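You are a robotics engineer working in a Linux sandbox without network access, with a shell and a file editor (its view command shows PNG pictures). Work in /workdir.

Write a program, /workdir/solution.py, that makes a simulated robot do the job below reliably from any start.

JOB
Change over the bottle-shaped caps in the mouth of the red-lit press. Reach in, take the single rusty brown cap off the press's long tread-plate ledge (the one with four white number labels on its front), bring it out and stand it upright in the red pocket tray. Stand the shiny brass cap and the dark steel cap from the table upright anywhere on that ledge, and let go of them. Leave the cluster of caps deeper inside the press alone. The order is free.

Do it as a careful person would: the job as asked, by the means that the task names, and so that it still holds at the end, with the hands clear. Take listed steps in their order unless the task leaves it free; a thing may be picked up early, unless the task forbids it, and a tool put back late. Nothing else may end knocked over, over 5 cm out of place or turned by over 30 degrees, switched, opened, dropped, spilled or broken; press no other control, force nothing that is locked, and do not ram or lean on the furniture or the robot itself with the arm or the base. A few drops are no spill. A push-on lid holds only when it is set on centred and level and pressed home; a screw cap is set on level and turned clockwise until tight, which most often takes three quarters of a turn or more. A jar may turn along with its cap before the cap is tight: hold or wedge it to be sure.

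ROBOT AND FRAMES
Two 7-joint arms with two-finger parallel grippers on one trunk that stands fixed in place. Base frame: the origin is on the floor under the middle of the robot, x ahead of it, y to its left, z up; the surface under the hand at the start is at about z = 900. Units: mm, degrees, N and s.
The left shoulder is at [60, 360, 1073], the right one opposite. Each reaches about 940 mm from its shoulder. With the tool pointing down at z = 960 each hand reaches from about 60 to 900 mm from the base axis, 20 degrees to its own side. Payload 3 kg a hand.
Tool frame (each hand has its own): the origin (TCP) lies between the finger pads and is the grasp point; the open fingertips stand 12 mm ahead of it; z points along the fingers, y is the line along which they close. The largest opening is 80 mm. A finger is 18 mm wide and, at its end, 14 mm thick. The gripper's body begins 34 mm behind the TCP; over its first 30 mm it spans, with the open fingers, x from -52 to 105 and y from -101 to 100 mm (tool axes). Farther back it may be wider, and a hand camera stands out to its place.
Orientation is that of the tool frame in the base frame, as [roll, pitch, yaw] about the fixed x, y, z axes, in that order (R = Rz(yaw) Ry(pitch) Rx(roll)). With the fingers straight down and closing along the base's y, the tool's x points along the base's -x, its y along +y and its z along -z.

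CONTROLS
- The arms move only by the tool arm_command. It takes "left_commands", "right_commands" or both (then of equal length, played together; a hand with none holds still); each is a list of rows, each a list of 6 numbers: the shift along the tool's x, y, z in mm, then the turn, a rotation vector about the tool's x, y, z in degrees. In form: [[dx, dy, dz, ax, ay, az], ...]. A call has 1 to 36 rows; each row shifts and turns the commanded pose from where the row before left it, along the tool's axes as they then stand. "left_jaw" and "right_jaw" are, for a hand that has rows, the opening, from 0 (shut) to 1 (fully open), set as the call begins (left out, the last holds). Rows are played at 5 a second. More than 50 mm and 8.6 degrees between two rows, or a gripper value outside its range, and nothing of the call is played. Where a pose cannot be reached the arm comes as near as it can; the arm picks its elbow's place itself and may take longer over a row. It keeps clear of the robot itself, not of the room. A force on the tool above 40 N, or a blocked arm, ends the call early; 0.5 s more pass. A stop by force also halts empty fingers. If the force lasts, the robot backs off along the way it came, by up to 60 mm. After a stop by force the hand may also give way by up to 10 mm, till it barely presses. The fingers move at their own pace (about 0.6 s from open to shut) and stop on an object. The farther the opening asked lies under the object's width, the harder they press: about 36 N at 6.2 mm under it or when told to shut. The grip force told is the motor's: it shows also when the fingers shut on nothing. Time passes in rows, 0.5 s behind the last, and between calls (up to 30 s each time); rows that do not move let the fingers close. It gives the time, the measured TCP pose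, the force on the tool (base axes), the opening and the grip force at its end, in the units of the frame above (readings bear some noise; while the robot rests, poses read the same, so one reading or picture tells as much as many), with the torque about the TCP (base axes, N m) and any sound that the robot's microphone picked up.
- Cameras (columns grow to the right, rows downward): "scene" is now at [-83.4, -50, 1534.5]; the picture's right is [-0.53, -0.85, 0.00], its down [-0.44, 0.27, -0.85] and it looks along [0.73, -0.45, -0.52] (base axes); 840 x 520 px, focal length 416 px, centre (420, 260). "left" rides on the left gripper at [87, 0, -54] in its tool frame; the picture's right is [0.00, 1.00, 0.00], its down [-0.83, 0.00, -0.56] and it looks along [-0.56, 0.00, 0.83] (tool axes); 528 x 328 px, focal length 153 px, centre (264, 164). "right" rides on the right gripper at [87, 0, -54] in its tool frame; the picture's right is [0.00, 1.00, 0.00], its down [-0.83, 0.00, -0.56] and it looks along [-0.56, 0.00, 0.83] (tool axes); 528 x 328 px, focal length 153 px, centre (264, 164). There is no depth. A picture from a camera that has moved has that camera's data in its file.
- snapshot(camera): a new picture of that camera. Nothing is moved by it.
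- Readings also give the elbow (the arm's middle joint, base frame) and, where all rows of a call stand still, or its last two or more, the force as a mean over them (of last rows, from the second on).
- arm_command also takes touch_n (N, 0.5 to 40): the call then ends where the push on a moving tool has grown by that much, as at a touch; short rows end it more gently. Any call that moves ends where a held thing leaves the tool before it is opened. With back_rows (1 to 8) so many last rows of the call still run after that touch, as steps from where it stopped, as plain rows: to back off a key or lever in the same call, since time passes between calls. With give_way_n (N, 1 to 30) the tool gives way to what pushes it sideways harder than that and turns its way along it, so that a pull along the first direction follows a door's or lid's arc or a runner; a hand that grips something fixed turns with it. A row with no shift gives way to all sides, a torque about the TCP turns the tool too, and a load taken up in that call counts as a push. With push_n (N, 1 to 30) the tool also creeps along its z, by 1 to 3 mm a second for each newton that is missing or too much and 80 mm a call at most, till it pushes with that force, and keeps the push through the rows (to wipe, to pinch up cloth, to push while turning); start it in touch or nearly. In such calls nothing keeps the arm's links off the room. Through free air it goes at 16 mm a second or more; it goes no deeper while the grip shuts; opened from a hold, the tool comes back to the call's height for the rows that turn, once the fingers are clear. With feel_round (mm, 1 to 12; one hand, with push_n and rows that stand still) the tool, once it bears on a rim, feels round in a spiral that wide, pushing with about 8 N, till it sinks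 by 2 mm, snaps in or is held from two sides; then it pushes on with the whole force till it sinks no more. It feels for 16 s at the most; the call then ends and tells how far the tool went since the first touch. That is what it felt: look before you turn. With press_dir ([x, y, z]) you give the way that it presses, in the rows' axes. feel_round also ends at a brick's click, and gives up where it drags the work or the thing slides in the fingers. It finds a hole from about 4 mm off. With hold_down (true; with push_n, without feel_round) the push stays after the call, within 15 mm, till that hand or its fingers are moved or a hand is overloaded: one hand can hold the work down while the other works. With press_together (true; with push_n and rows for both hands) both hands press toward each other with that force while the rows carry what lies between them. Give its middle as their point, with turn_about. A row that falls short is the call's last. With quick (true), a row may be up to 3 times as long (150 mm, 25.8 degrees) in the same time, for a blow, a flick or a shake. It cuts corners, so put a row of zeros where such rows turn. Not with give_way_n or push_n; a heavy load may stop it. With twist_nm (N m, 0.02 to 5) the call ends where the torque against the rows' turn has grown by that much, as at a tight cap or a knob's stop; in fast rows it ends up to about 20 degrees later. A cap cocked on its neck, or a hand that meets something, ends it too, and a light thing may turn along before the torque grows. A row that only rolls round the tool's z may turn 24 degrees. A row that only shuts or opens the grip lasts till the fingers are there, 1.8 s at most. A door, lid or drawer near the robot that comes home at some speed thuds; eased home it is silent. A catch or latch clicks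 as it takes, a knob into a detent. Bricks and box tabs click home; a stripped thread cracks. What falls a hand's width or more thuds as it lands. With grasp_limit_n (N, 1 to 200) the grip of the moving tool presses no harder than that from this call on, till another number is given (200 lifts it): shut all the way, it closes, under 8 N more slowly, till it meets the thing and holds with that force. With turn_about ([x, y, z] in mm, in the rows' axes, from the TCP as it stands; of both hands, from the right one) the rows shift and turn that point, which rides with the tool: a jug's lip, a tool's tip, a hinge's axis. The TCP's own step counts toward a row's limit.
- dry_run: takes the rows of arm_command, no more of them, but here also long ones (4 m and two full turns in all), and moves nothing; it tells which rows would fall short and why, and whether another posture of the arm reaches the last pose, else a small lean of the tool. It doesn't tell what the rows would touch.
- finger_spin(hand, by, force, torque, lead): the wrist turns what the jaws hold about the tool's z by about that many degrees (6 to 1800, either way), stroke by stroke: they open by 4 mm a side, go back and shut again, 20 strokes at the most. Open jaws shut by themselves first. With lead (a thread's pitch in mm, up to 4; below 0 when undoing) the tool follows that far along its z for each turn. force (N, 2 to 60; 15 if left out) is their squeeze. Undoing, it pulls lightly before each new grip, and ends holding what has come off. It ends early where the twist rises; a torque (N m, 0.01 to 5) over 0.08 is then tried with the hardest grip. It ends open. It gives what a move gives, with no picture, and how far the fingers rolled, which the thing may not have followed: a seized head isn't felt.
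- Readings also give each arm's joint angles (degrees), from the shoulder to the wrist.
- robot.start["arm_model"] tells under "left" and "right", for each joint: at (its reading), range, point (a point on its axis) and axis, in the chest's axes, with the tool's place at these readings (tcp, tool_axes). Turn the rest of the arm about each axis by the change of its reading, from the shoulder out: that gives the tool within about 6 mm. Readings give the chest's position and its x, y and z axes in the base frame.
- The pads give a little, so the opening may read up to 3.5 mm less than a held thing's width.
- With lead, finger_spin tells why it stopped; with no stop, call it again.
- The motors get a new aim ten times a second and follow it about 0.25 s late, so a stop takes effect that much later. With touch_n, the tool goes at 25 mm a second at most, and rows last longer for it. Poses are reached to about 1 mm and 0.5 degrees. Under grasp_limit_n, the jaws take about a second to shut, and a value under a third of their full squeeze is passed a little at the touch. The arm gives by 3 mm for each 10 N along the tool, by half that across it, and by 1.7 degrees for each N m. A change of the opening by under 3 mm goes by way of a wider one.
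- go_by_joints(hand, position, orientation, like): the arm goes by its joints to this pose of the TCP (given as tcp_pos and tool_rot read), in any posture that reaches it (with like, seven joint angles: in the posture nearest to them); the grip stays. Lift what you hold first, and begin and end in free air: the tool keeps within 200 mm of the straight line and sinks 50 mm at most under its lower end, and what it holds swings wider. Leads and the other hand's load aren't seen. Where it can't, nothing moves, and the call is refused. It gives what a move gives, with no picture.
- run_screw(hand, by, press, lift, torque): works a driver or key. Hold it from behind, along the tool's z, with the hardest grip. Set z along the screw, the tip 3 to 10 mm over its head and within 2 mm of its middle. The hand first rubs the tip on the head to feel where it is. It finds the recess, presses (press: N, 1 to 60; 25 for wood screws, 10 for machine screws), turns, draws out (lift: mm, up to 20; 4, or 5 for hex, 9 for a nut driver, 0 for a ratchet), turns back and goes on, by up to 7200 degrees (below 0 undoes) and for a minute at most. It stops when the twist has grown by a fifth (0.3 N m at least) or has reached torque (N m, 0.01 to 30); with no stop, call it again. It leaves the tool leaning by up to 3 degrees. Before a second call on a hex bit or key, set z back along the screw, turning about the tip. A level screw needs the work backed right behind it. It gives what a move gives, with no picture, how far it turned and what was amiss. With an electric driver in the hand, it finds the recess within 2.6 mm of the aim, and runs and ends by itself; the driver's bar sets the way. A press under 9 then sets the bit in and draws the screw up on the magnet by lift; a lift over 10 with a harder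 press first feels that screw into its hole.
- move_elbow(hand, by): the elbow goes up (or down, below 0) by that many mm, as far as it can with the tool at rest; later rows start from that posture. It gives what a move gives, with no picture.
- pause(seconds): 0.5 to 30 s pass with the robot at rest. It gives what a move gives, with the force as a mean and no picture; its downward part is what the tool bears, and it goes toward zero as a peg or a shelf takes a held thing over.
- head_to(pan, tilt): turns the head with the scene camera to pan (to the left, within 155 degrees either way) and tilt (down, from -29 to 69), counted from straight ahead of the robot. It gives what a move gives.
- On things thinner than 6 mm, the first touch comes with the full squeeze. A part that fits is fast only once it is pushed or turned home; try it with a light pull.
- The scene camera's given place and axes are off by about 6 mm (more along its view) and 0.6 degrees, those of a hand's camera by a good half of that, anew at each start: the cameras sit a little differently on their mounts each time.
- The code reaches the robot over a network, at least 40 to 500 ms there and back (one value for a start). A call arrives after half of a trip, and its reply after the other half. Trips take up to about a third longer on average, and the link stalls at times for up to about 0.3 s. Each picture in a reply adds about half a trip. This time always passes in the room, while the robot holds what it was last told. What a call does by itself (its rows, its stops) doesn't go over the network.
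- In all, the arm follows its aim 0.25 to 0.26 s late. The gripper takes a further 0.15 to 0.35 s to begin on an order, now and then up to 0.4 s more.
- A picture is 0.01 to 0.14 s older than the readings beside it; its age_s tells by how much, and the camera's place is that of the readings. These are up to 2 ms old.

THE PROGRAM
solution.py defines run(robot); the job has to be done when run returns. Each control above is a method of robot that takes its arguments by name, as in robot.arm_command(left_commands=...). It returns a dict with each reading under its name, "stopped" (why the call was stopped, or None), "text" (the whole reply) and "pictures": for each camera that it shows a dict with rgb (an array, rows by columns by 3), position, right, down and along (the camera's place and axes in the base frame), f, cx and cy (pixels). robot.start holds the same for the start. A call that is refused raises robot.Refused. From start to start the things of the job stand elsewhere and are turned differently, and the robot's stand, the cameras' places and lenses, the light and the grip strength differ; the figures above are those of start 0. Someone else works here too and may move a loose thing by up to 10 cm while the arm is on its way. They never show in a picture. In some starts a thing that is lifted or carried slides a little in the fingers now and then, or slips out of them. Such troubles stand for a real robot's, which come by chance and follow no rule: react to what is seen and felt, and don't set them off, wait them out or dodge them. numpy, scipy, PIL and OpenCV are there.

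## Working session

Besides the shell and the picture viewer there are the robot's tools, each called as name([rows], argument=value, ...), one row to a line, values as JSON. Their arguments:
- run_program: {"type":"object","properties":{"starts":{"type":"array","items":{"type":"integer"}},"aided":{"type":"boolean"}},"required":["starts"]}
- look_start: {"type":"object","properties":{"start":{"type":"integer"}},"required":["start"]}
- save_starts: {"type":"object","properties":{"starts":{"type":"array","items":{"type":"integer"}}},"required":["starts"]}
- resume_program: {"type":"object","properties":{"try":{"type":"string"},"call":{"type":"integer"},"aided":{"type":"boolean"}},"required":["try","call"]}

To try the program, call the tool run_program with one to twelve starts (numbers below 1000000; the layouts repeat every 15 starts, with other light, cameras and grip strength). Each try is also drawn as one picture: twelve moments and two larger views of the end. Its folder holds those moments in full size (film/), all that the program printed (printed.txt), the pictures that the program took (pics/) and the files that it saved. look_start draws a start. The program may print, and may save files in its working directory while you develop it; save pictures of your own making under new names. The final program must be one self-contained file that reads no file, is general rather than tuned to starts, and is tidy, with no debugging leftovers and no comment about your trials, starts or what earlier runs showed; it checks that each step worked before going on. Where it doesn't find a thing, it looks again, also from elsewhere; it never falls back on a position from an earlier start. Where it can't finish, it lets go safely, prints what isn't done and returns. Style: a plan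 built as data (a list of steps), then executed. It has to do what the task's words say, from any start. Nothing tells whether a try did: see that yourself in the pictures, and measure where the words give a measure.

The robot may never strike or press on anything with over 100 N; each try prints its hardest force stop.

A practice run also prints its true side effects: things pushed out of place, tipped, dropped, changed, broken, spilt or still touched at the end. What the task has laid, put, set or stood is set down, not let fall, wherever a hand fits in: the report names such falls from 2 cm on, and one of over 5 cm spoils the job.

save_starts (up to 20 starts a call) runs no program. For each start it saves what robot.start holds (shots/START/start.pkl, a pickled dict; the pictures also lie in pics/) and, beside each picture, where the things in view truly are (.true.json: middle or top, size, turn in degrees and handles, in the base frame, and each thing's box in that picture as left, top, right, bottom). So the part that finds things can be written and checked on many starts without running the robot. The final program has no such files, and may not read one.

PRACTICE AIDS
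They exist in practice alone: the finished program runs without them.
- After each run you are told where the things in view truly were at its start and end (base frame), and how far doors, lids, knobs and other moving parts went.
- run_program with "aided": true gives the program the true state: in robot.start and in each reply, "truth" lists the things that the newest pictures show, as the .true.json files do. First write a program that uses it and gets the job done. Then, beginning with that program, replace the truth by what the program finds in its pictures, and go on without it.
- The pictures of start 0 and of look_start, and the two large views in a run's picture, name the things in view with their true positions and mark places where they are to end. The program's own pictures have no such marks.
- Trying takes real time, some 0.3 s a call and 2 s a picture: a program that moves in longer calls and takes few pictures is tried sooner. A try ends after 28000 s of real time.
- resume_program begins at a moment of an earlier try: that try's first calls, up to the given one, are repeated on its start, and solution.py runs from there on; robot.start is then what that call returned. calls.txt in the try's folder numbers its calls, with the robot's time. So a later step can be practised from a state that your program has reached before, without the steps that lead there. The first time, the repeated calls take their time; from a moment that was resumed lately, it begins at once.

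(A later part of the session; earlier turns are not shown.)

```bash
cd /workdir/dev; ls; wc -l src/*.py; cat src/10_head.py src/20_arm.py
```

```text
a1.py
a10.py
a11.py
a2.py
a3.py
a4.py
a5.py
a6.py
a7.py
a8.py
a9.py
aided1.py
build.sh
calib_all.py
devwrap.py
drops.py
ed.py
exlib.py
feas.py
geo.py
kin0.py
lg.py
mont.py
mounts.pkl
off.py
pics.py
rp.py
src
t1.py
t10.py
t11.py
t12.py
t13.py
t14.py
t2.py
t3.py
t4.py
t5.py
t6.py
t7.py
t8.py
t9.py
tools_dump.py
whites.pkl
  208 src/10_head.py
  260 src/20_arm.py
  252 src/30_view.py
   50 src/32_ledge.py
  196 src/34_caps.py
  127 src/38_routes.py
  518 src/40_job.py
 1611 total
"""Change over the caps of the red-lit press.

The rusty cap goes from the ledge into a pocket of the red tray; the brass cap
and the steel cap go from the table onto the ledge. One arm does the work, with
the hand tilted so that it reaches the ledge and its camera looks down on the
cap. Units are mm, degrees and N, in the base frame unless said otherwise.
"""
from contextlib import suppress
from dataclasses import dataclass
from itertools import chain, cycle, islice, product
from typing import Callable

import cv2
import numpy as np
from scipy.ndimage import distance_transform_edt, map_coordinates
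from scipy.spatial.transform import Rotation

UP = np.array([0.0, 0.0, 1.0])
LEVEL = np.array([1.0, 1.0, 0.0])

# Sizes of the things. Where they stand is measured anew in every run.
TABLE_Z = 900.0
LEDGE_Z = 1166.0
LEDGE_HALF = np.array([60.0, 480.0])
POCKET_Z = TABLE_Z + 6.0
TRAY_HALF = np.array([68.0, 116.0])
TRAY_BODY_HALF = np.array([68.0, 99.0])
TRAY_HEIGHT = 30.0
POCKET_HALF = np.array([23.0, 23.0])
POCKET_RIM = 26.0
POCKETS = [(x, y) for x in (-31.5, 31.5) for y in (-63.0, 0.0, 63.0)]
CAP_RADIUS = 18.2
CAP_HEIGHT = 78.0
OPEN, NARROW, SHUT = 80.0, 54.0, 0.0
PARKING = np.array([280.0, 450.0, 1440.0])


class Setback(Exception):
    """A step went wrong; it may be tried again after a fresh look."""


class Slip(Setback):
    """The cap has moved in the fingers, or has left them."""


class Unreachable(Setback):
    """None of the routes on offer can be taken."""


# ---------------------------------------------------------------- geometry

def unit(v):
    return v / np.linalg.norm(v, axis=-1, keepdims=True)


def heading(degrees):
    return np.array([np.cos(np.radians(degrees)), np.sin(np.radians(degrees)), 0.0])


def azimuth_of(vector):
    return np.degrees(np.arctan2(vector[1], vector[0]))


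def about_z(degrees):
    return np.column_stack([heading(degrees), heading(degrees + 90), UP])


def outside(beyond):
    """The signed distance from a solid, given how far a point lies beyond each pair of its faces."""
    return np.linalg.norm(np.maximum(beyond, 0), axis=-1) + np.minimum(beyond.max(-1), 0)


def tilted(azimuth, tilt):
    """Tool axes with the fingers leaning from straight down toward azimuth, camera on top."""
    sin, cos = np.sin(np.radians(tilt)), np.cos(np.radians(tilt))
    x = cos * heading(azimuth) + sin * UP
    z = sin * heading(azimuth) - cos * UP
    return np.column_stack([x, np.cross(z, x), z])


@dataclass
class Pose:
    """An origin and the axes (as columns) of a frame."""
    origin: np.ndarray
    axes: np.ndarray

    @staticmethod
    def level(x, y, z, yaw):
        return Pose(np.array([x, y, z], float), about_z(yaw))

    @property
    def yaw(self):
        return azimuth_of(self.axes[:, 0])

    def out_of(self, local):
        return np.asarray(local) @ self.axes.T + self.origin

    def into(self, points):
        return (np.asarray(points) - self.origin) @ self.axes

    def shifted(self, by):
        return Pose(self.origin + by, self.axes)


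@dataclass
class Cap:
    """The middle of a cap's foot, and the direction from there to its neck."""
    foot: np.ndarray
    axis: np.ndarray

    @property
    def middle(self):
        return self.foot + self.axis * CAP_HEIGHT / 2

    @property
    def top(self):
        return self.foot + self.axis * CAP_HEIGHT

    @property
    def upright(self):
        return self.axis[2] > np.cos(np.radians(12))

    def shifted(self, by):
        return Cap(self.foot + by, self.axis)

    def out_of(self, frame):
        return Cap(frame.out_of(self.foot), frame.axes @ self.axis)

    def into(self, frame):
        return Cap(frame.into(self.foot), self.axis @ frame.axes)

    def distance(self, points):
        height = (points - self.foot) @ self.axis
        radial = np.linalg.norm(points - self.foot - height[..., None] * self.axis, axis=-1)
        return np.min([outside(np.stack([radial - radius, np.abs(height - top / 2) - top / 2], -1))
                       for radius, top in ((CAP_RADIUS + 2, 60), (11, CAP_HEIGHT + 1))], 0)


@dataclass
class Box:
    """An obstacle."""
    centre: Pose
    half: np.ndarray

    @staticmethod
    def within(frame, low, high):
        low, high = np.array(low, float), np.array(high, float)
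        return Box(Pose(frame.out_of((low + high) / 2), frame.axes), (high - low) / 2)

    def distance(self, points):
        return outside(np.abs(self.centre.into(points)) - self.half)


def room(obstacles, points):
    """How far each point is from the nearest obstacle."""
    return np.min([obstacle.distance(points) for obstacle in obstacles], 0)


# The hand's camera in the tool frame, and a finger's sections from its tip back:
# z, inner and outer y from the pad's face, and half its width in x.
HAND_CAMERA = Pose(np.array([87.0, 0.0, -54.0]), np.array([[0, -0.8257, -0.564], [1, 0, 0], [0, -0.564, 0.8257]]))
FINGER = [(12, 0, 14, 9), (-10, 0, 15, 9), (-24, 6, 25, 11), (-40, 6, 36, 12)]


def furniture(ledge):
    """What is fixed in the cell, set out from the middle of the ledge's top."""
    table = TABLE_Z - LEDGE_Z
    spans = [
        ((-700, -2000, table - 60), (500, 2000, table)),            # table top
        ((-76, -510, -56), (75, 530, 0)),                           # ledge
        ((-76, -510, 0), (-69, 530, 20)),                           # lip along its front
        ((-76, -510, 0), (75, -495, 20)),                           # lips at its ends
        ((-76, 510, 0), (75, 530, 20)),
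        ((45, -540, table), (500, 700, -50)),                       # bins below it
        ((85, -700, table), (500, 700, 45)),                        # chutes behind it
        ((130, -700, table), (500, 700, 900)),                      # inside of the press
        ((-300, 540, table), (130, 900, 900)),                      # post and hoses
        ((-850, 620, table), (-540, 1100, 10)),                     # control desk
        ((-720, -850, table), (-495, -650, 90)),                    # height gauge
        ((-465, -840, table), (-230, -660, table + 28)),            # scale
        ((-25, -810, table), (130, -555, table + 25)),              # foot plate of the press
        ((-700, -2000, table), (500, -890, 90)),                    # pan and stands
    ]
    return [Box.within(ledge, low, high) for low, high in spans] + start_buttons(ledge)


def start_buttons(ledge):
    table = TABLE_Z - LEDGE_Z
    return [Box.within(ledge, (-408, y - 38, table), (-332, y + 38, table + 78)) for y in (-255, 255)]


def brinks(ledge):
    """The edges over which a cap could roll."""
    table = TABLE_Z - LEDGE_Z
    return [Box.within(ledge, (-900, -2000, table), (-650, 2000, table + 60)),
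            Box.within(ledge, (40, -510, 0), (90, 530, 60))]


def table_space(ledge):
    """Where loose things may be on the table."""
    return Box.within(ledge, (-700, -890, TABLE_Z - LEDGE_Z), (50, 620, TABLE_Z - LEDGE_Z + 85))


def ledge_space(ledge):
    """Where loose things may be on the ledge."""
    return Box.within(ledge, (-80, -505, 0), (85, 525, 85))


# ------------------------------------------------- kinematics and planning

def hand_balls(opening, held=None):
    """Balls (x, y, z, radius) that cover the gripper, its camera, the wrist and a held cap, in the tool frame."""
    palm = [(x, y, z, 12) for x in (-40, -8, 24) for y in np.linspace(-89, 89, 9) for z in (-50, -75, -100)]
    fingers = [(0, side * (opening / 2 + y), z, radius)
               for side in (-1, 1) for y, z, radius in ((7, 3, 12), (12, -14, 13), (18, -30, 14))]
    behind = [(87, 0, -56, 24), (55, 0, -72, 20), (0, 0, -135, 60), (0, 0, -190, 55), (0, 0, -235, 55)]
    load = [(*(held.foot + held.axis * height), CAP_RADIUS + 3) for height in (12, 36, 60)] if held else []
    return np.array(palm + fingers + behind + load, float)


OPEN_HAND = hand_balls(OPEN)


class Arm:
    """Kinematics of one arm, for many postures at once (joint angles in radians)."""

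    def __init__(self, model, chest):
        self.at = np.radians(model["at"])
        self.low, self.high = np.radians(model["range"]).T
        self.points = np.array(model["point"]) + chest
        self.axes = unit(np.array(model["axis"]))
        self.tcp = np.array(model["tcp"]) + chest
        self.tool = Rotation.from_matrix(np.transpose(model["tool_axes"])).as_matrix()
        self.shoulder = self.points[0]

    def forward(self, q):
        """TCP, tool axes, and each joint's point and axis."""
        q = np.atleast_2d(q)
        turn, shift = np.tile(np.eye(3), (len(q), 1, 1)), np.zeros((len(q), 3))
        points, axes = [], []
        for point, axis, angle in zip(self.points, self.axes, (q - self.at).T[..., None, None]):
            points.append(turn @ point + shift)
            axes.append(turn @ axis)
            cross = np.cross(np.eye(3), axis)
            turn = turn @ (np.eye(3) + np.sin(angle) * cross + (1 - np.cos(angle)) * (cross @ cross))
            shift = points[-1] - turn @ point
        return turn @ self.tcp + shift, turn @ self.tool, np.stack(points, 1), np.stack(axes, 1)

    def pose(self, q):
        tcp, tool, _, _ = self.forward(q)
        return Pose(tcp[0], tool[0])

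    def solve(self, origins, tool_axes, seeds, rounds=30):
        """The postures near the seeds that reach the poses, and which of them do."""
        q = np.array(seeds, float, ndmin=2)
        for _ in range(rounds):
            tcp, tool, points, axes = self.forward(q)
            turn = Rotation.from_matrix(tool_axes @ tool.transpose(0, 2, 1)).as_rotvec()
            error = np.hstack([(origins - tcp) / 300, turn])
            effect = np.concatenate([np.cross(axes, tcp[:, None] - points) / 300, axes], 2)
            damped = effect.transpose(0, 2, 1) @ effect + 1e-3 * np.eye(6)
            step = (effect @ np.linalg.solve(damped, error[..., None]))[..., 0]
            step *= 0.5 / np.maximum(0.5, np.abs(step).max(1, keepdims=True))
            q = np.clip(q + step, self.low + 0.05, self.high - 0.05)
        return q, np.linalg.norm(error, axis=1) < 4e-3

    def leeway(self, q):
        """Degrees to the nearest joint limit or to a stretched elbow."""
        limits = np.minimum(q - self.low, self.high - q).min(1)
        return np.minimum(np.degrees(limits), np.degrees(q[:, 3]) - 30)

    def balls(self, q, on_tool=OPEN_HAND):
        """Centres and radii of the balls on the tool, and of balls that cover the links."""
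        tcp, tool, points, axes = self.forward(q)
        elbow, wrist, hinge = points[:, 3], points[:, 4], axes[:, 5]
        links = [elbow + (wrist - elbow) * part for part in (0, 0.25, 0.5, 0.75, 1)]
        links += [wrist + 70 * hinge, wrist - 70 * hinge]
        centres = np.hstack([tcp[:, None] + on_tool[:, :3] @ tool.transpose(0, 2, 1), np.stack(links, 1)])
        return centres, np.r_[on_tool[:, 3], [70] * 5, [58] * 2]

    def as_boxes(self, q):
        """This arm as obstacles for the other one."""
        centres, radii = self.balls(q)
        _, _, points, _ = self.forward(q)
        parts = [(centre, radius) for centre, radius in zip(centres[0], radii) if radius > 20]
        parts += [((self.shoulder + points[0, 3]) / 2, 75), (self.pose(q).out_of([0, 0, -50]), 100)]
        return [Box(Pose(centre, np.eye(3)), np.full(3, 0.9 * radius)) for centre, radius in parts]

    def pedestal(self):
        return Box.within(Pose(self.shoulder, np.eye(3)), (-90, -80, -400), (70, 80, 70))


class Planner:
    """Finds postures and ways for one arm among obstacles."""
    SEEDS = np.random.default_rng(0).uniform(
        np.radians([-80, -30, -50, 40, -90, 10, -200]), np.radians([80, 50, 50, 150, 90, 130, 100]), (24, 7))
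    LEAST_GAP = 3.0
    TRAVEL_WEIGHTS = np.array([1.0, 1.0, 1.0, 0.5, 0.7, 0.3, 0.2])
    DETOURS = [(0, 80), (-80, 80), (0, 160), (-80, 160), (-160, 160), (80, 160), (-80, 260), (-200, 260), (80, 260)]

    def __init__(self, arm, on_tool, obstacles):
        self.arm, self.on_tool, self.obstacles = arm, on_tool, obstacles

    def gaps(self, q):
        """The gap to each obstacle (rows) in each posture (columns)."""
        centres, radii = self.arm.balls(q, self.on_tool)
        return np.array([(obstacle.distance(centres) - radii).min(1) for obstacle in self.obstacles])

    def hand_gap(self, pose):
        return (room(self.obstacles, pose.out_of(self.on_tool[:, :3])) - self.on_tool[:, 3]).min()

    def posture_cost(self, q, now):
        _, _, points, _ = self.arm.forward(q)
        low_elbow = np.maximum(self.arm.shoulder[2] + 150 - points[:, 3, 2], 0)
        twisted = np.maximum(np.degrees(np.abs(q[:, [0, 2, 4]])) - 60, 0).sum(1)
        cramped = np.maximum(22 - self.arm.leeway(q), 0)
        return 4 * np.abs(q - now) @ self.TRAVEL_WEIGHTS + 0.1 * low_elbow + 0.15 * twisted + 1.5 * cramped

    def rank(self, routes, penalties, now):
        """The routes that can be followed, best first, as (cost, index, first posture).

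        A route is a list of tool poses, followed in straight lines; all are equally long.
        """
        origins = np.array([[pose.origin for pose in route] for route in routes])
        axes = np.array([[pose.axes for pose in route] for route in routes])
        seeds = np.vstack([now, self.SEEDS])
        index = np.repeat(np.arange(len(routes)), len(seeds))
        q, reached = self.arm.solve(origins[index, -1], axes[index, -1], np.tile(seeds, (len(routes), 1)))
        cost = np.where(reached, self.posture_cost(q, now), np.inf).reshape(len(routes), -1)
        keep = (np.argsort(cost, 1)[:, :3] + len(seeds) * np.arange(len(routes))[:, None]).ravel()
        keep = keep[reached[keep]]
        if not len(keep):
            return []
        q, index = q[keep], index[keep]
        cost, gap, good = self.posture_cost(q, now), self.gaps(q).min(0), self.arm.leeway(q) > 6
        for leg in range(origins.shape[1] - 1, 0, -1):
            for part in (1 / 3, 2 / 3, 1):
                origin = origins[index, leg] * (1 - part) + origins[index, leg - 1] * part
                q, reached = self.arm.solve(origin, axes[index, leg - 1], q, 8)
                good &= reached & (self.arm.leeway(q) > 6)
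                gap = np.minimum(gap, self.gaps(q).min(0))
        cost += 1.5 * np.maximum(22 - gap, 0) + np.array(penalties)[index]
        return [(cost[k], index[k], q[k]) for k in np.argsort(cost) if good[k] and gap[k] >= self.LEAST_GAP]

    def choices(self, offers, now):
        """Of some (route, penalty), those that can be followed, about best first, as (route, first posture)."""
        roomy = (offer for offer in sorted(offers, key=lambda offer: offer[1])
                 if min(map(self.hand_gap, offer[0])) >= self.LEAST_GAP)
        while batch := list(islice(roomy, 150)):
            for _, index, posture in self.rank(*zip(*batch), now)[:12]:
                yield batch[index][0], posture

    def way(self, start, goal):
        """Postures that lead from start to goal clear of the obstacles, or None."""
        ends = self.gaps(np.array([start, goal])).min(1)
        wanted = np.min([np.full_like(ends, 35.0), 0.7 * ends, ends - 4], 0)
        part = np.linspace(0, 1, 25)[:, None]

        def clear(postures):
            legs = [a + (b - a) * part for a, b in zip(postures, postures[1:])]
            return (self.gaps(np.vstack(legs)).min(1) >= wanted).all()

        def pushed(q, by):
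            pose = self.arm.pose(q).shifted([by[0], 0, by[1]])
            q, reached = self.arm.solve(pose.origin, pose.axes, q)
            return q[0] if reached[0] else None

        if clear([start, goal]):
            return [goal]
        for shares in ([0.5], [0.3], [0.7], [0.25, 0.75], [0.0, 0.5, 1.0]):
            for detour in self.DETOURS:
                between = [pushed(start + (goal - start) * share, detour) for share in shares]
                if all(q is not None for q in between) and clear([start, *between, goal]):
                    return [*between, goal]
        return None


# ------------------------------------------------------------ robot's hand

class Hand:
    """One arm of the real robot: moves that are checked, and its latest readings."""
    STILL = [0.0] * 6

    def __init__(self, robot, side):
        self.robot, self.side = robot, side
        self.readings = robot.start
        self.arm = Arm(robot.start["arm_model"][side], np.array(robot.start["chest position"]))
        self.gripping = False

    def read(self, name):
        return np.array(self.readings[f"{self.side}_{name}"])

    @property
    def pose(self):
        return Pose(self.read("tcp_pos"), Rotation.from_euler("xyz", self.read("tool_rot"), degrees=True).as_matrix())

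    @property
    def joints(self):
        return np.radians(self.read("joint angles"))

    @property
    def width(self):
        return float(self.read("grip_width"))

    @property
    def holding(self):
        return self.gripping and self.width > 8

    def take(self, readings):
        """Keeps new readings; tells whether the call was stopped."""
        self.readings = readings
        if self.gripping and not self.holding:
            raise Slip("the fingers are empty")
        return readings["stopped"] is not None

    def rest(self, seconds=0.5):
        self.take(self.robot.pause(seconds=seconds))

    def play(self, rows, **options):
        return self.take(self.robot.arm_command(**{f"{self.side}_commands": rows}, **options))

    def set_jaw(self, opening):
        self.gripping = False
        self.play([self.STILL] * 5, **{f"{self.side}_jaw": opening / OPEN})

    def grip(self):
        self.set_jaw(SHUT)
        if abs(self.width - 2 * CAP_RADIUS) > 5:
            raise Setback("the fingers did not close on the cap's body")
        self.gripping = True

    def rows_to(self, goal, step):
        now = self.pose
        shift = goal.origin - now.origin
        turn = Rotation.from_matrix(now.axes.T @ goal.axes).as_rotvec()
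        count = int(np.clip(np.ceil(max(np.linalg.norm(shift) / step, np.degrees(np.linalg.norm(turn)) / 5)), 1, 34))
        axes = [now.axes @ Rotation.from_rotvec(turn * k / count).as_matrix() for k in range(count)]
        return [np.r_[shift @ at / count, np.degrees(turn) / count].tolist() for at in axes]

    def glide(self, goal, step=20.0):
        """Goes in a straight line."""
        if self.play(self.rows_to(goal, step) + [self.STILL] * 2):
            raise Setback(self.readings["stopped"])
        if np.linalg.norm(self.pose.origin - goal.origin) > 6:
            raise Setback("the arm fell short of its aim")

    def creep(self, goal, step=2.0, touch=3.0):
        """Goes gently in a straight line till it touches; tells whether it did."""
        return self.play(self.rows_to(goal, step), touch_n=touch)

    def swing(self, goal):
        """Goes by its joints to a posture, in pieces so that it keeps to the planned way; False if refused."""
        start = self.joints
        pieces = int(np.ceil(np.abs(goal - start).max() / np.radians(100)))
        for piece in range(1, pieces + 1):
            q = start + (goal - start) * piece / pieces
            pose = self.arm.pose(q)
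            angles = Rotation.from_matrix(pose.axes).as_euler("xyz", degrees=True)
            try:
                readings = self.robot.go_by_joints(hand=self.side, position=pose.origin.tolist(),
                                                   orientation=angles.tolist(), like=np.degrees(q).tolist())
            except self.robot.Refused:
                return False
            if self.take(readings):
                raise Setback(readings["stopped"])
        return True
```

```bash
cd /workdir/dev; cat src/38_routes.py; cat feas.py
```

```text
# ------------------------------------------------------------------ routes
# Each function offers routes to choose from, as (list of tool poses, penalty).

GRIP_HEIGHT = 45.0
NECK_GRIP_HEIGHT = 82.0
TILT_PENALTIES = {45: 0, 50: 1, 55: 3, 60: 6, 38: 12, 28: 50}
LIFT = 42.0


def backed(pose):
    """Drawn back along the fingers: clear of a cap, and with the camera above it."""
    return pose.shifted(-100 * pose.axes[:, 2] + 10 * UP)


def raised(pose):
    """Drawn back, and so high that a held cap passes over standing ones."""
    return backed(pose).shifted(30 * UP)


def viewing(target, azimuth, dip, distance):
    """The tool pose from which the camera looks at a target, and sees it above the fingers."""
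    axes = tilted(azimuth, 112 - dip)
    eye = target - distance * (np.cos(np.radians(dip)) * heading(azimuth) - np.sin(np.radians(dip)) * UP)
    return Pose(eye - axes @ HAND_CAMERA.origin, axes)


def view_routes(target, azimuth, dip, distance, spread=40):
    return [([viewing(target, azimuth + turn, dip - flatter, distance)], 0.4 * abs(turn) + 0.8 * flatter)
            for turn in np.linspace(-spread, spread, 9) for flatter in (0, 10, 20)]


def close_view_routes(target, obstacles, azimuth, dip):
    """Views from all round that have a free line of sight; those from an azimuth and a dip are best."""
    offers = []
    for turn, slope, distance in product(range(-180, 180, 20), (85, 70, 60, 50, 40, 30), (210, 290)):
        pose = viewing(target, azimuth + turn, slope, distance)
        sight = target + np.linspace(0.25, 1, 12)[:, None] * (pose.out_of(HAND_CAMERA.origin) - target)
        if room(obstacles, sight).min() > 15:
            offers.append(([pose], 0.1 * abs(turn) + 0.8 * abs(slope - dip) + 0.2 * distance))
    return offers


def grip_height(held):
    return -held.foot @ held.axis


def standing_tilt(held):
    """The tilt of the tool at which a held cap is upright."""
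    return np.degrees(np.arctan2(held.axis[0], -held.axis[2]))


def regrips_needed(held, kind):
    """0 if a cap so held can go to its place; 1 if it has to be stood on the table first; 2 if laid there."""
    room_below = ((OPEN_HAND[:, :3] - held.foot) @ held.axis - OPEN_HAND[:, 3]).min()
    if abs(held.axis[1]) > 0.1 or room_below < 7:
        return 2
    tilt = standing_tilt(held)
    camera_above, camera_below = 33 < tilt < 66 and room_below > 21, -50 < tilt < -33
    if kind == "rusty":     # it goes into a pocket only if it sits firmly and the camera sees its top
        return 0 if camera_above and grip_height(held) < 60 else 1
    return 0 if camera_above or camera_below else 1


def clears_palm(held):
    heights, radii = CAP_PROFILE
    return (held.foot[2] + heights * held.axis[2] - radii * np.hypot(*held.axis[:2])).min() > -31


def grasp_routes(cap, kind):
    """Ways to pick a cap up: hover, grasp, lift, draw back."""
    if cap.upright:
        grasps = [(Pose(cap.foot + GRIP_HEIGHT * cap.axis, tilted(azimuth, tilt)), penalty)
                  for azimuth, (tilt, penalty) in product(range(0, 360, 10), TILT_PENALTIES.items())]
    else:
        grasps = []
        square = product((0,), range(-28, 61, 4), (49, 38, 26, 14))
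        askew = product((-15, 15, -25, 25, -35, 35, -45, 45), range(-20, 61, 10), (28,))
        for (skew, tilt, height), way, above in product(chain(square, askew), (0, 180), (2, 6)):
            axes = tilted(azimuth_of(cap.axis) + way + skew, tilt)
            grasp = Pose(cap.foot + height * cap.axis + above * UP, axes)
            held = cap.into(grasp)
            regrips = regrips_needed(held, kind)
            if clears_palm(held):
                grasps.append((grasp, 45 * regrips + 0.3 * abs(tilt) * (regrips == 2) + abs(skew) + above + 9 * (height < 20)))
    return [([backed(grasp), grasp, grasp.shifted(LIFT * UP), raised(grasp)], penalty) for grasp, penalty in grasps]


def nudge_routes(cap, obstacles, toward):
    """Ways to push a lying cap into the open with shut fingers: hover, beside it, pushed, drawn back."""
    routes = []
    outline = cap.foot + np.outer((10, 30, 50), cap.axis) + 5 * UP
    across = heading(azimuth_of(cap.axis) + 90)
    for turn, length in product((0, 90, 180, 270), (35, 60, 90, 130)):
        azimuth = azimuth_of(cap.axis) + turn
        push = length * heading(azimuth)
        passing = room(obstacles, outline + np.linspace(0, 1, 8)[:, None, None] * push).min(1)
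        if passing.min() < min(passing[0] - 3, CAP_RADIUS):
            continue
        finger_room = room(obstacles, cap.middle + push + np.outer((-35, 35), across) + 15 * UP).min()
        penalty = 0.1 * length + 2 * max(30 - finger_room, 0) + 0.1 * np.linalg.norm(cap.middle + push - toward)
        beside = cap.middle + 2 * UP - (22 + (CAP_RADIUS if turn % 180 else CAP_HEIGHT / 2)) * heading(azimuth)
        for lean, tilt in [(0, 0), (0, 20), (0, 45), (180, 0), (180, -20), (90, 0), (90, 35), (-90, 0), (-90, 35)]:
            start = Pose(beside, tilted(azimuth + lean, tilt))
            end = start.shifted(push + 8 * heading(azimuth))
            routes.append(([backed(start), start, end, backed(end.shifted(-15 * heading(azimuth)))], penalty))
    return routes


def setting_route(pose):
    """The way to set a cap down: draw near, hover, set down."""
    return [raised(pose), pose.shifted(LIFT * UP), pose]


def standing_routes(held, spots, azimuths=range(0, 360, 15)):
    """Ways to stand a held cap on one of some (place, penalty), with the fingers pointing toward an azimuth."""
    tilt = standing_tilt(held)
    turns = [tilted(azimuth + 180 * (tilt < 0), tilt) for azimuth in azimuths]
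    return [(setting_route(Pose(spot - axes @ held.foot, axes)), penalty) for spot, penalty in spots for axes in turns]


def laying_routes(held, spots):
    """Ways to lay a held cap on one of some (place, penalty); it is best picked up with its neck toward the press."""
    turns = [tilted(azimuth, standing_tilt(held) % 180 - 90) for azimuth in range(0, 360, 20)]
    return [(setting_route(Pose(spot + CAP_RADIUS * UP - axes @ held.middle, axes)),
             penalty + 0.4 * abs(azimuth_of(axes @ held.axis))) for spot, penalty in spots for axes in turns]


exec(open('/workdir/dev/rp.py').read())
job,fr=replay('009_start14',56,own=True); old=job
start,calls=loadcalls('009_start14')
job=Job(Fake(start,calls,0)); job.hand,job.idle=job.hands[1],job.hands[0]
for h in job.hands: h.readings=old.hand.readings
job.cell=Cell(Pose(old.cell.tray.origin,old.cell.tray.axes),Pose(old.cell.ledge.origin,old.cell.ledge.axes))
job.cell.clutter.taken,job.cell.clutter.nearest,job.cell.clutter.grid=old.cell.clutter.taken,old.cell.clutter.nearest,old.cell.clutter.grid
job.cell.caps={k:Cap(c.foot,c.axis) for k,c in old.cell.caps.items()}; job.kind='steel'
def plan(offers,opening=OPEN):
    pl=job._planner(hand_balls(opening),job.kind); tr=job._planner(hand_balls(OPEN,job.held),job.kind if job.held else None,job.cell.spaces())
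    for route,q in islice(pl.choices(offers,job.hand.joints),24):
        if tr.way(job.hand.joints,q): return route
def lying(dx,dy,az,level=TABLE_Z): return Cap(job.cell.ledge.out_of([dx,dy,level-LEDGE_Z+18.2])-39*heading(az),heading(az))
def verdict(cap):
    job.cell.caps['steel']=cap; r=plan(grasp_routes(cap,'steel'),NARROW)
    if r: 
        h=cap.into(r[1]); return 's' if abs(h.axis[1])>0.1 else str(regrips_needed(h,'steel'))
    return 'n' if plan(nudge_routes(cap,job.cell.obstacles('steel')+brinks(job.cell.ledge),job._home()),SHUT) else '-'
if __name__=='__main__':
    t=time.time()
    cap=lying(-325,-41,32); print('by the sponge',verdict(cap),time.time()-t)
    r=plan(nudge_routes(cap,job.cell.obstacles('steel')+brinks(job.cell.ledge),job._home()),SHUT); print(r and (r[1].origin,r[2].origin,r[1].axes[:,2]))
    for dx,dy,level in eval(sys.argv[1]):
        print(dx,dy,level,' '.join(verdict(lying(dx,dy,az,level)) for az in range(0,360,30)),'view',plan(job._close_views(lying(dx,dy,0,level),85)) is not None,flush=True)
    print(time.time()-t)
```

```bash
cd /workdir/dev; cat src/40_job.py
```

```text
# ---------------------------------------------------------------- the cell

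KINDS = {"rusty": "in the tray", "brass": "on the ledge", "steel": "on the ledge"}


class Cell:
    """Where things were last seen."""
    UPRIGHT_BONUS = 0.07

    def __init__(self, tray, ledge):
        self.tray, self.ledge = tray, ledge
        self.caps = {}
        self.clutter = Clutter(tray.origin)

    def spaces(self):
        return [table_space(self.ledge), ledge_space(self.ledge)]

    def caps_but(self, but):
        return [cap for kind, cap in self.caps.items() if kind != but]

    def obstacles(self, but):
        tray = Box.within(self.tray, (*-TRAY_HALF, 0), (*TRAY_HALF, TRAY_HEIGHT))
        return furniture(self.ledge) + [tray, self.clutter] + self.caps_but(but)

    def best_cap(self, view, kind, least, near=None):
        """The likeliest pose of a cap in a view, if it agrees well enough with the picture; else None."""
        found = resting_caps(view, kind, TABLE_Z, table_space(self.ledge))
        if view.camera.origin[2] > LEDGE_Z + CAP_HEIGHT:
            found += resting_caps(view, kind, LEDGE_Z, ledge_space(self.ledge))
        found = [(agreement + self.UPRIGHT_BONUS * cap.upright, cap) for cap, agreement in found
                 if agreement > least and view.shows([cap.middle])[0]
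                 and all(other.distance(cap.middle) > 8 for other in start_buttons(self.ledge) + self.caps_but(kind))
                 and (near is None or np.linalg.norm(cap.middle - near) < 150)]
        return max(found, key=lambda pair: pair[0], default=(0, None))[1]

    def notice(self, view, but=None):
        """Takes note of the green things, and of caps that are new or have been moved."""
        self.clutter.update(view)
        for kind in KINDS:
            cap = None if kind == but else self.best_cap(view, kind, 0.74)
            if cap is None or (kind == "steel" and cap.middle[2] > LEDGE_Z):
                continue    # in the red light, the steel cap's colour is too like the rusty one's
            if kind not in self.caps or np.linalg.norm(cap.middle - self.caps[kind].middle) > 45:
                self.caps[kind] = cap

    def pockets(self):
        return self.tray.out_of([(x, y, POCKET_Z - TABLE_Z) for x, y in POCKETS])

    def in_place(self, kind):
        cap = self.caps[kind]
        if kind == "rusty":
            offsets = self.pockets() - cap.foot
            return cap.upright and np.hypot(*offsets[:, :2].T).min() < 12 and abs(offsets[0, 2]) < 12
        return cap.upright and (np.abs(self.ledge.into(cap.foot)) < [*LEDGE_HALF - 8, 12]).all()

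    def nearest_cap(self, spot, but):
        return min((np.linalg.norm(spot - cap.middle) for cap in self.caps_but(but)), default=np.inf)

    def pocket_spots(self, but):
        """The pockets, as (place, penalty); the best leave room to pick up the other caps."""
        return [(spot, 0.15 * max(260 - self.nearest_cap(spot, but), 0)) for spot in self.pockets()]

    def ledge_spots(self, but, near):
        """Places on the ledge with room for the hand, as (place, penalty)."""
        spots = self.ledge.out_of([(-22, y, 0) for y in range(-400, 401, 25)])
        return [(spot, 0.02 * abs(spot[1] - near[1])) for spot in spots if self.nearest_cap(spot, but) > 140]

    def table_spots(self, but, near):
        """The best few places on the table with room around them, as (place, penalty)."""
        spots = self.ledge.out_of(list(product(range(-560, -240, 40), range(-560, 400, 40), [TABLE_Z - LEDGE_Z])))
        free = room(self.obstacles(but)[1:], spots + 15 * UP)
        penalties = 0.3 * np.maximum(130 - free, 0) + 0.05 * np.linalg.norm((spots - near) * LEVEL, axis=1)
        return [(spots[k], penalties[k]) for k in np.argsort(penalties)[:16] if free[k] > 60]

    def lookouts(self, offset):
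        """Views (target, azimuth, dip, distance) that together show the ledge, the table, and what is under the ledge."""
        table = TABLE_Z - LEDGE_Z
        rows = [(-20, 0, (-330, -50, 230), (0, 75, 260)),
                (-500, table, (-480, -200, 80, 330), (180, 88, 330)),
                (-250, table, (-550, -250, 50, 300), (0, 70, 380)),
                (-50, table, (-450, -180, 90), (0, 45, 300))]
        return [(self.ledge.out_of([x, y + offset, z]), *aim) for x, z, ys, aim in rows for y in ys]


# ----------------------------------------------------------------- the job

class Job:
    """The robot at work. Each public method is a step of the plan and raises Setback if it fails."""
    HEAD_AIMS = [(0, 30), (-30, 30), (30, 30), (-15, 45), (15, 45), (-55, 35), (55, 35)]
    TRAY_VIEWS = [(180, 88, 330), (110, 85, 210), (250, 85, 210), (180, 65, 190)]
    POCKET_TRIES = (0.0, 2.5, -2.5, 5.0, -5.0)

    def __init__(self, robot):
        self.robot = robot
        self.hands = [Hand(robot, side) for side in ("left", "right")]
        self.hand = self.idle = self.cell = None
        self.lens = {}
        self.kind = None        # the cap that is being worked on
        self.held = None        # its pose in the tool frame, while it is gripped
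        self.doubt = False      # whether it may have moved since it was seen
        self.checked = set()    # the caps that were seen in their places after the last grip
        self.search_offsets = cycle((0, 100, -100))

    # ---- moving and looking

    def _planner(self, on_tool, but, extra=()):
        robot = self.idle.arm.as_boxes(self.idle.joints) + [hand.arm.pedestal() for hand in self.hands]
        return Planner(self.hand.arm, on_tool, self.cell.obstacles(but) + robot + list(extra))

    def _go(self, offers, opening=OPEN):
        """Goes to the beginning of the best of some (route, penalty), and returns that route."""
        planner = self._planner(hand_balls(opening), self.kind)
        traveller = self._planner(hand_balls(OPEN, self.held), self.kind if self.held else None, self.cell.spaces())
        for route, posture in islice(planner.choices(offers, self.hand.joints), 24):
            way = traveller.way(self.hand.joints, posture)
            if way and all(self.hand.swing(q) for q in way):
                return route
        raise Unreachable("the arm finds no way there")

    def _home(self):
        """The place on the table where the hand works most easily."""
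        return self.hand.arm.shoulder * LEVEL + (370, 0, TABLE_Z)

    def _look(self):
        self.hand.rest()
        picture = self.robot.snapshot(camera=self.hand.side)["pictures"][self.hand.side]
        view = View(picture, self.hand.width, **self.lens)
        view.mark_press(self.cell.ledge)
        return view

    def _look_from(self, offers):
        self._go(offers)
        view = self._look()
        if self.lens:
            self.cell.notice(view, but=self.kind)
        return view

    def _head_views(self):
        for pan, tilt in self.HEAD_AIMS:
            self.robot.head_to(pan=pan, tilt=tilt)
            yield View(self.robot.snapshot(camera="scene")["pictures"]["scene"])

    def _see_tray(self, view):
        tray = find_tray(view, self.cell.tray)
        if tray is None:
            raise Setback("the tray is not where it was")
        self.cell.tray = tray

    # ---- steps that get to know the cell

    def find_places(self):
        for hand in self.hands:
            hand.glide(Pose(PARKING * (1, np.sign(hand.arm.shoulder[1]), 1), hand.pose.axes), 40)
        tray = ledge = None
        for view in chain([View(self.robot.start["pictures"]["scene"])], self._head_views()):
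            tray = tray or spot_tray(view)
            ledge = ledge or match_ledge(view, (650, 1150), (-900, 1100), len(LABELS))
            if tray and ledge:
                self.hand, self.idle = sorted(self.hands, key=lambda h: np.linalg.norm(h.arm.shoulder - tray.origin))
                self.cell = Cell(tray, ledge)
                return
        raise Setback("the tray or the ledge is not to be seen")

    def calibrate_camera(self):
        sightings = []
        for aim in self.TRAY_VIEWS * 3:
            view = self._look_from(view_routes(self.cell.tray.origin, *aim))
            tray = find_tray(view, self.cell.tray)
            if tray is None:
                continue
            self.cell.tray = tray
            sightings = sightings[1 - len(self.TRAY_VIEWS):] + [(view, tray)]
            if len(sightings) < len(self.TRAY_VIEWS):
                continue
            mount, tray, misfit = calibrate(sightings)
            if misfit < 0.3:
                widest = max((view for view, _ in sightings), key=lambda view: view.camera.origin[2])
                widest.grey = table_grey(widest, tray.origin)
                self.lens = {"mount": mount, "grey": widest.grey}
                self.cell.tray = tray
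                self.cell.notice(widest)
                return
        raise Setback("the views of the tray do not agree")

    def measure_ledge(self):
        shoulder = self.cell.ledge.into(self.hand.arm.shoulder)[1]
        for offset in (0, 150, -150):
            target = self.cell.ledge.out_of([-20, np.clip(shoulder + offset, -270, 270), 0])
            ledge = find_ledge(self._look_from(view_routes(target, 0, 50, 330, 20)), self.cell.ledge)
            if ledge is not None:
                self.cell.ledge = ledge
                return
        raise Setback("the labels of the ledge are not to be seen")

    # ---- finding a cap

    def _close_views(self, cap, dip):
        return close_view_routes(cap.middle, self.cell.obstacles(self.kind), 0, dip)

    def _inspect(self, near):
        """A cap's pose from two close views, or None if it is not there."""
        first = self._look_from(self._close_views(near, 85))
        near = self.cell.best_cap(first, self.kind, 0.5, near.middle)
        if near is None:
            return None
        sight = unit(first.camera.origin - near.middle)
        second = self._look_from([(route, penalty) for route, penalty in self._close_views(near, 50)
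                                  if 0.5 < unit(route[0].out_of(HAND_CAMERA.origin) - near.middle) @ sight < 0.85])
        cap, agreement = cap_from_views([first, second], self.kind, near)
        return settled(cap) if agreement > 0.56 else None

    def _search(self, near):
        """Looks over the table and the ledge, beginning near a place."""
        lookouts = self.cell.lookouts(next(self.search_offsets))
        for aim in sorted(lookouts, key=lambda aim: np.linalg.norm(aim[0] - near)):
            with suppress(Unreachable):
                rough = self.cell.best_cap(self._look_from(view_routes(*aim)), self.kind, 0.62)
                cap = rough and self._inspect(rough)
                if cap:
                    return cap
        raise Setback("it is nowhere to be seen")

    def _locate(self):
        """Makes sure that the pose of the cap is known well enough to plan a grasp."""
        cap = self.cell.caps.get(self.kind)
        if cap is None or self.doubt or not cap.upright:
            near = self.hand.pose.origin if cap is None else cap.middle
            self.cell.caps.pop(self.kind, None)
            self.cell.caps[self.kind] = (cap and self._inspect(cap)) or self._search(near)
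        self.doubt = False

    def _still_there(self, view, cap):
        """A cap as it is seen now, if it is about where and how it was; else the new sighting is noted."""
        if cap.upright:
            seen = self.cell.best_cap(view, self.kind, 0.55, cap.middle)
        else:
            seen, agreement = fit_cap([Patch(view, self.kind, cap.middle)], cap, SLIDES_AND_SWIVELS)
            seen = seen if agreement > 0.6 else None
        if seen is not None:
            self.cell.caps[self.kind] = seen
            if seen.axis @ cap.axis > 0.95 and np.linalg.norm((seen.foot - cap.foot) * LEVEL) < 15:
                return cap.shifted((seen.foot - cap.foot) * LEVEL)
        raise Setback("the cap is not where it was")

    # ---- handling a cap

    def _close_on_standing(self, cap, grasp):
        """Goes round an upright cap, centres on it by its bore and grips it; returns its pose."""
        self.hand.glide(grasp, 15)
        top = find_top(self._look(), cap, 10)
        if top is None:
            raise Setback("the cap does not stand between the fingers")
        self.hand.glide(grasp.shifted(top - cap.top), 5)
        self.hand.grip()
        return cap.shifted(top - cap.top)

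    def _close_on_lying(self, cap, grasp):
        """Feels its way round a lying cap and grips it; returns its pose."""
        self.hand.set_jaw(NARROW)
        self.hand.glide(grasp.shifted(-40 * grasp.axes[:, 2]), 15)
        if self.hand.creep(grasp, 3.0) and np.linalg.norm(self.hand.pose.origin - grasp.origin) > 8:
            raise Setback("the fingers met something beside the cap")
        self.hand.grip()
        return cap

    def _pick(self):
        cap = self.cell.caps[self.kind]
        hover, grasp, _, clear = self._go(grasp_routes(cap, self.kind), OPEN if cap.upright else NARROW)
        view = self._look()
        self.cell.notice(view, but=self.kind)
        seen = self._still_there(view, cap)
        close_on = self._close_on_standing if cap.upright else self._close_on_lying
        self.checked.clear()
        try:
            self.held = close_on(seen, grasp.shifted(seen.foot - cap.foot)).into(self.hand.pose)
        except Setback:
            self.hand.set_jaw(OPEN if cap.upright else NARROW)
            self.hand.glide(hover)
            raise
        gripped = self.hand.pose
        self.hand.glide(gripped.shifted(LIFT * UP), 15)
        if self._caught_by_neck():
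            self.hand.creep(gripped)
            self._release()
            raise Slip("the cap slid down to its neck, and was set back")
        self.hand.glide(clear)
        self._check_hold()

    def _nudge(self):
        """Pushes a lying cap out of a place where the fingers cannot get round it."""
        cap = self.cell.caps[self.kind]
        obstacles = self.cell.obstacles(self.kind) + brinks(self.cell.ledge)
        hover, beside, pushed, clear = self._go(nudge_routes(cap, obstacles, self._home()), SHUT)
        seen = self._still_there(self._look(), cap)
        self.doubt = True
        self.hand.set_jaw(SHUT)
        if not self.hand.creep(beside.shifted(seen.foot - cap.foot), 5.0):
            self.hand.creep(pushed.shifted(seen.foot - cap.foot), 5.0, touch=8.0)
            self.cell.caps[self.kind] = seen.shifted((self.hand.pose.origin - beside.origin) * LEVEL)
            hover = backed(self.hand.pose).shifted(clear.origin - backed(pushed).origin)
        self.hand.glide(hover)
        self.hand.set_jaw(OPEN)

    def _caught_by_neck(self):
        """Tells whether the cap has newly dropped in the fingers, so that they pinch its neck."""
        dropped = self.hand.width < 1.5 * CAP_RADIUS and grip_height(self.held) < 62
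        if dropped:
            self.held = self.held.shifted((grip_height(self.held) - NECK_GRIP_HEIGHT) * self.held.axis)
        return dropped

    def _check_hold(self):
        """Looks at how the cap sits in the fingers, and returns that view."""
        view = self._look()
        self._caught_by_neck()
        if 20 < standing_tilt(self.held) < 80:
            self.held = held_cap(view, self.kind, self.hand.pose, self.held) or self.held
        return view

    def _hover(self, offers):
        """Carries the cap to just above where it is to be set down; returns the pose for that."""
        near, above, pose = self._go(offers)
        before = self.held
        view = self._check_hold()
        self.cell.notice(view, but=self.kind)
        if self.kind == "rusty" and regrips_needed(before, self.kind) == 0:
            was = self.cell.tray.origin
            self._see_tray(view)
            if np.linalg.norm(self.cell.tray.origin - was) > 8:
                raise Setback("the tray has been moved")
        if self.held.axis @ before.axis < 0.997 or np.linalg.norm(self.held.foot - before.foot) > 8:
            raise Slip("the cap slid in the fingers")
        self.hand.glide(above)
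        return pose

    def _touch_down(self, level, slack):
        """Lowers the cap till it touches; tells whether that was within so many mm of a level."""
        def height():
            cap = self.held.out_of(self.hand.pose)
            return min(cap.foot[2], cap.top[2]) - CAP_RADIUS * np.hypot(*cap.axis[:2]) - level

        self._caught_by_neck()
        touched = self.hand.creep(self.hand.pose.shifted(-(height() + slack + 6) * UP))
        return touched and abs(height()) < slack

    def _release(self):
        """Lets go, draws back and looks at how the cap was left."""
        cap = settled(self.held.out_of(self.hand.pose))
        self.cell.caps[self.kind], self.held = cap, None
        self.hand.set_jaw(OPEN)
        self.hand.glide(backed(self.hand.pose))
        self._still_there(self._look(), cap)

    def _put_in_tray(self):
        pose = self._hover(standing_routes(self.held, self.cell.pocket_spots(self.kind)))
        for offset in self.POCKET_TRIES:
            self._see_tray(self._check_hold())
            foot = self.held.out_of(self.hand.pose).foot
            shift = min((self.cell.pockets() - foot) * LEVEL, key=np.linalg.norm)
            above = self.hand.pose.shifted(shift + offset * unit(pose.axes[:, 2] * LEVEL))
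            self.hand.glide(above, 5)
            if self._touch_down(POCKET_Z, 10):
                self._see_tray(self._look())
                self.cell.caps[self.kind] = self.held.out_of(self.hand.pose)
                if self.cell.in_place(self.kind):
                    return self._release()
            self.hand.glide(above, 10)
        raise Setback("the cap does not go into a pocket")

    def _put_on_level(self, level, offers):
        self._hover(offers)
        above = self.hand.pose
        if not self._touch_down(level, 16):
            self.hand.glide(above, 10)
            raise Setback("the cap did not come to rest where it should")
        self._release()

    def _put_on_ledge(self):
        spots = self.cell.ledge_spots(self.kind, self.hand.arm.shoulder)
        self._put_on_level(LEDGE_Z, standing_routes(self.held, spots, range(-40, 41, 10)))

    def _put_on_table(self):
        """Stands the cap on the table, or else lays it there, to be gripped anew."""
        spots = self.cell.table_spots(self.kind, self._home())
        if regrips_needed(self.held, self.kind) < 2:
            with suppress(Unreachable):
                return self._put_on_level(TABLE_Z, standing_routes(self.held, spots))
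        self._put_on_level(TABLE_Z, laying_routes(self.held, spots))

    def _put(self):
        if regrips_needed(self.held, self.kind) == 0:
            with suppress(Unreachable):
                return self._put_in_tray() if self.kind == "rusty" else self._put_on_ledge()
        self._put_on_table()

    # ---- steps that do the work

    def move_cap(self, kind):
        self.kind = kind
        for _ in range(6):
            if self.held is not None:
                self._put()
                continue
            self._locate()
            if self.cell.in_place(kind):
                return
            try:
                self._pick()
            except Unreachable:
                if self.cell.caps[kind].upright:
                    raise
                self._nudge()
        raise Setback("it takes too many grips")

    def check_cap(self, kind):
        """Looks at a cap once more, and puts it right if need be."""
        if kind in self.checked:
            return
        self.kind = kind
        if self.held is None and not self.doubt and kind in self.cell.caps and self.cell.in_place(kind):
            view = self._look_from(self._close_views(self.cell.caps[kind], 70))
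            if kind == "rusty":
                self._see_tray(view)
            self._still_there(view, self.cell.caps[kind])
        self.move_cap(kind)
        self.checked.add(kind)

    def clear_hand(self):
        self.kind = None
        self._go(view_routes(self._home(), 180, 88, 400))

    def recover(self):
        """Gets ready to try a step again."""
        if self.hand is not None and not self.hand.holding:
            if self.held is not None:
                self.held = None
                self.cell.caps.pop(self.kind, None)
            self.hand.gripping = False
            pose = self.hand.pose
            with suppress(Setback):
                if room(self.cell.spaces(), pose.origin) < 30:
                    self.hand.glide(pose.shifted(-50 * pose.axes[:, 2] + 20 * UP))
            self.hand.set_jaw(OPEN)
        self.doubt = self.held is None

    def let_go(self):
        """Sets down what the hand still holds."""
        if self.held is not None:
            with suppress(Setback):
                self._put_on_table()
        if self.held is not None:
            with suppress(Setback):
                self.hand.creep(self.hand.pose.shifted((TABLE_Z - self.hand.pose.origin[2]) * UP))
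                self._release()
        self.recover()
        self.doubt = False


def settled(cap):
    """A cap that nearly stands or lies on the table or on the ledge does so exactly."""
    if cap.upright:
        axis, height, within = UP, CAP_HEIGHT / 2, 12
    elif abs(cap.axis[2]) < 0.2:
        axis, height, within = unit(cap.axis * LEVEL), CAP_RADIUS, 7
    else:
        return cap
    sinks = np.array([TABLE_Z, LEDGE_Z]) + height - cap.middle[2]
    sink = next(iter(sinks[np.abs(sinks) < within]), 0)
    return Cap(cap.middle + sink * UP - axis * CAP_HEIGHT / 2, axis)


# ---------------------------------------------------------------- the plan

@dataclass
class Step:
    what: str
    action: Callable
    arguments: tuple = ()
    tries: int = 5
    vital: bool = False


MOST_SLIPS = 20
MOVES = [Step(f"stand the {kind} cap {KINDS[kind]}", Job.move_cap, (kind,)) for kind in ("rusty", "steel", "brass")]
CHECKS = [Step(f"check the {kind} cap", Job.check_cap, (kind,), tries=3) for kind in ("brass", "steel", "rusty")]
PLAN = [
    Step("find the tray and the ledge", Job.find_places, tries=2, vital=True),
    Step("calibrate the hand's camera on the tray", Job.calibrate_camera, tries=3, vital=True),
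    Step("measure the ledge", Job.measure_ledge, tries=2, vital=True),
    *MOVES,
    *CHECKS,
    *CHECKS,    # these look again only if a cap had to be put right in between
    Step("take the hand clear", Job.clear_hand, tries=2),
]


def carry_out(job, step):
    """Tries a step till it works; tells whether it did."""
    failures = slips = 0
    while failures < step.tries and slips < MOST_SLIPS:
        try:
            step.action(job, *step.arguments)
            return True
        except Setback as setback:
            print(f"{step.what}: {setback}")
            slips += isinstance(setback, Slip)
            failures += not isinstance(setback, Slip)
            job.recover()
    job.let_go()
    return False


def run(robot):
    job = Job(robot)
    for step in PLAN:
        if not carry_out(job, step) and step.vital:
            break
    undone = [f"the {kind} cap is not known to stand {place}" for kind, place in KINDS.items() if kind not in job.checked]
    print("Not done: " + "; ".join(undone) if undone else "All three caps stand in their places.")
```

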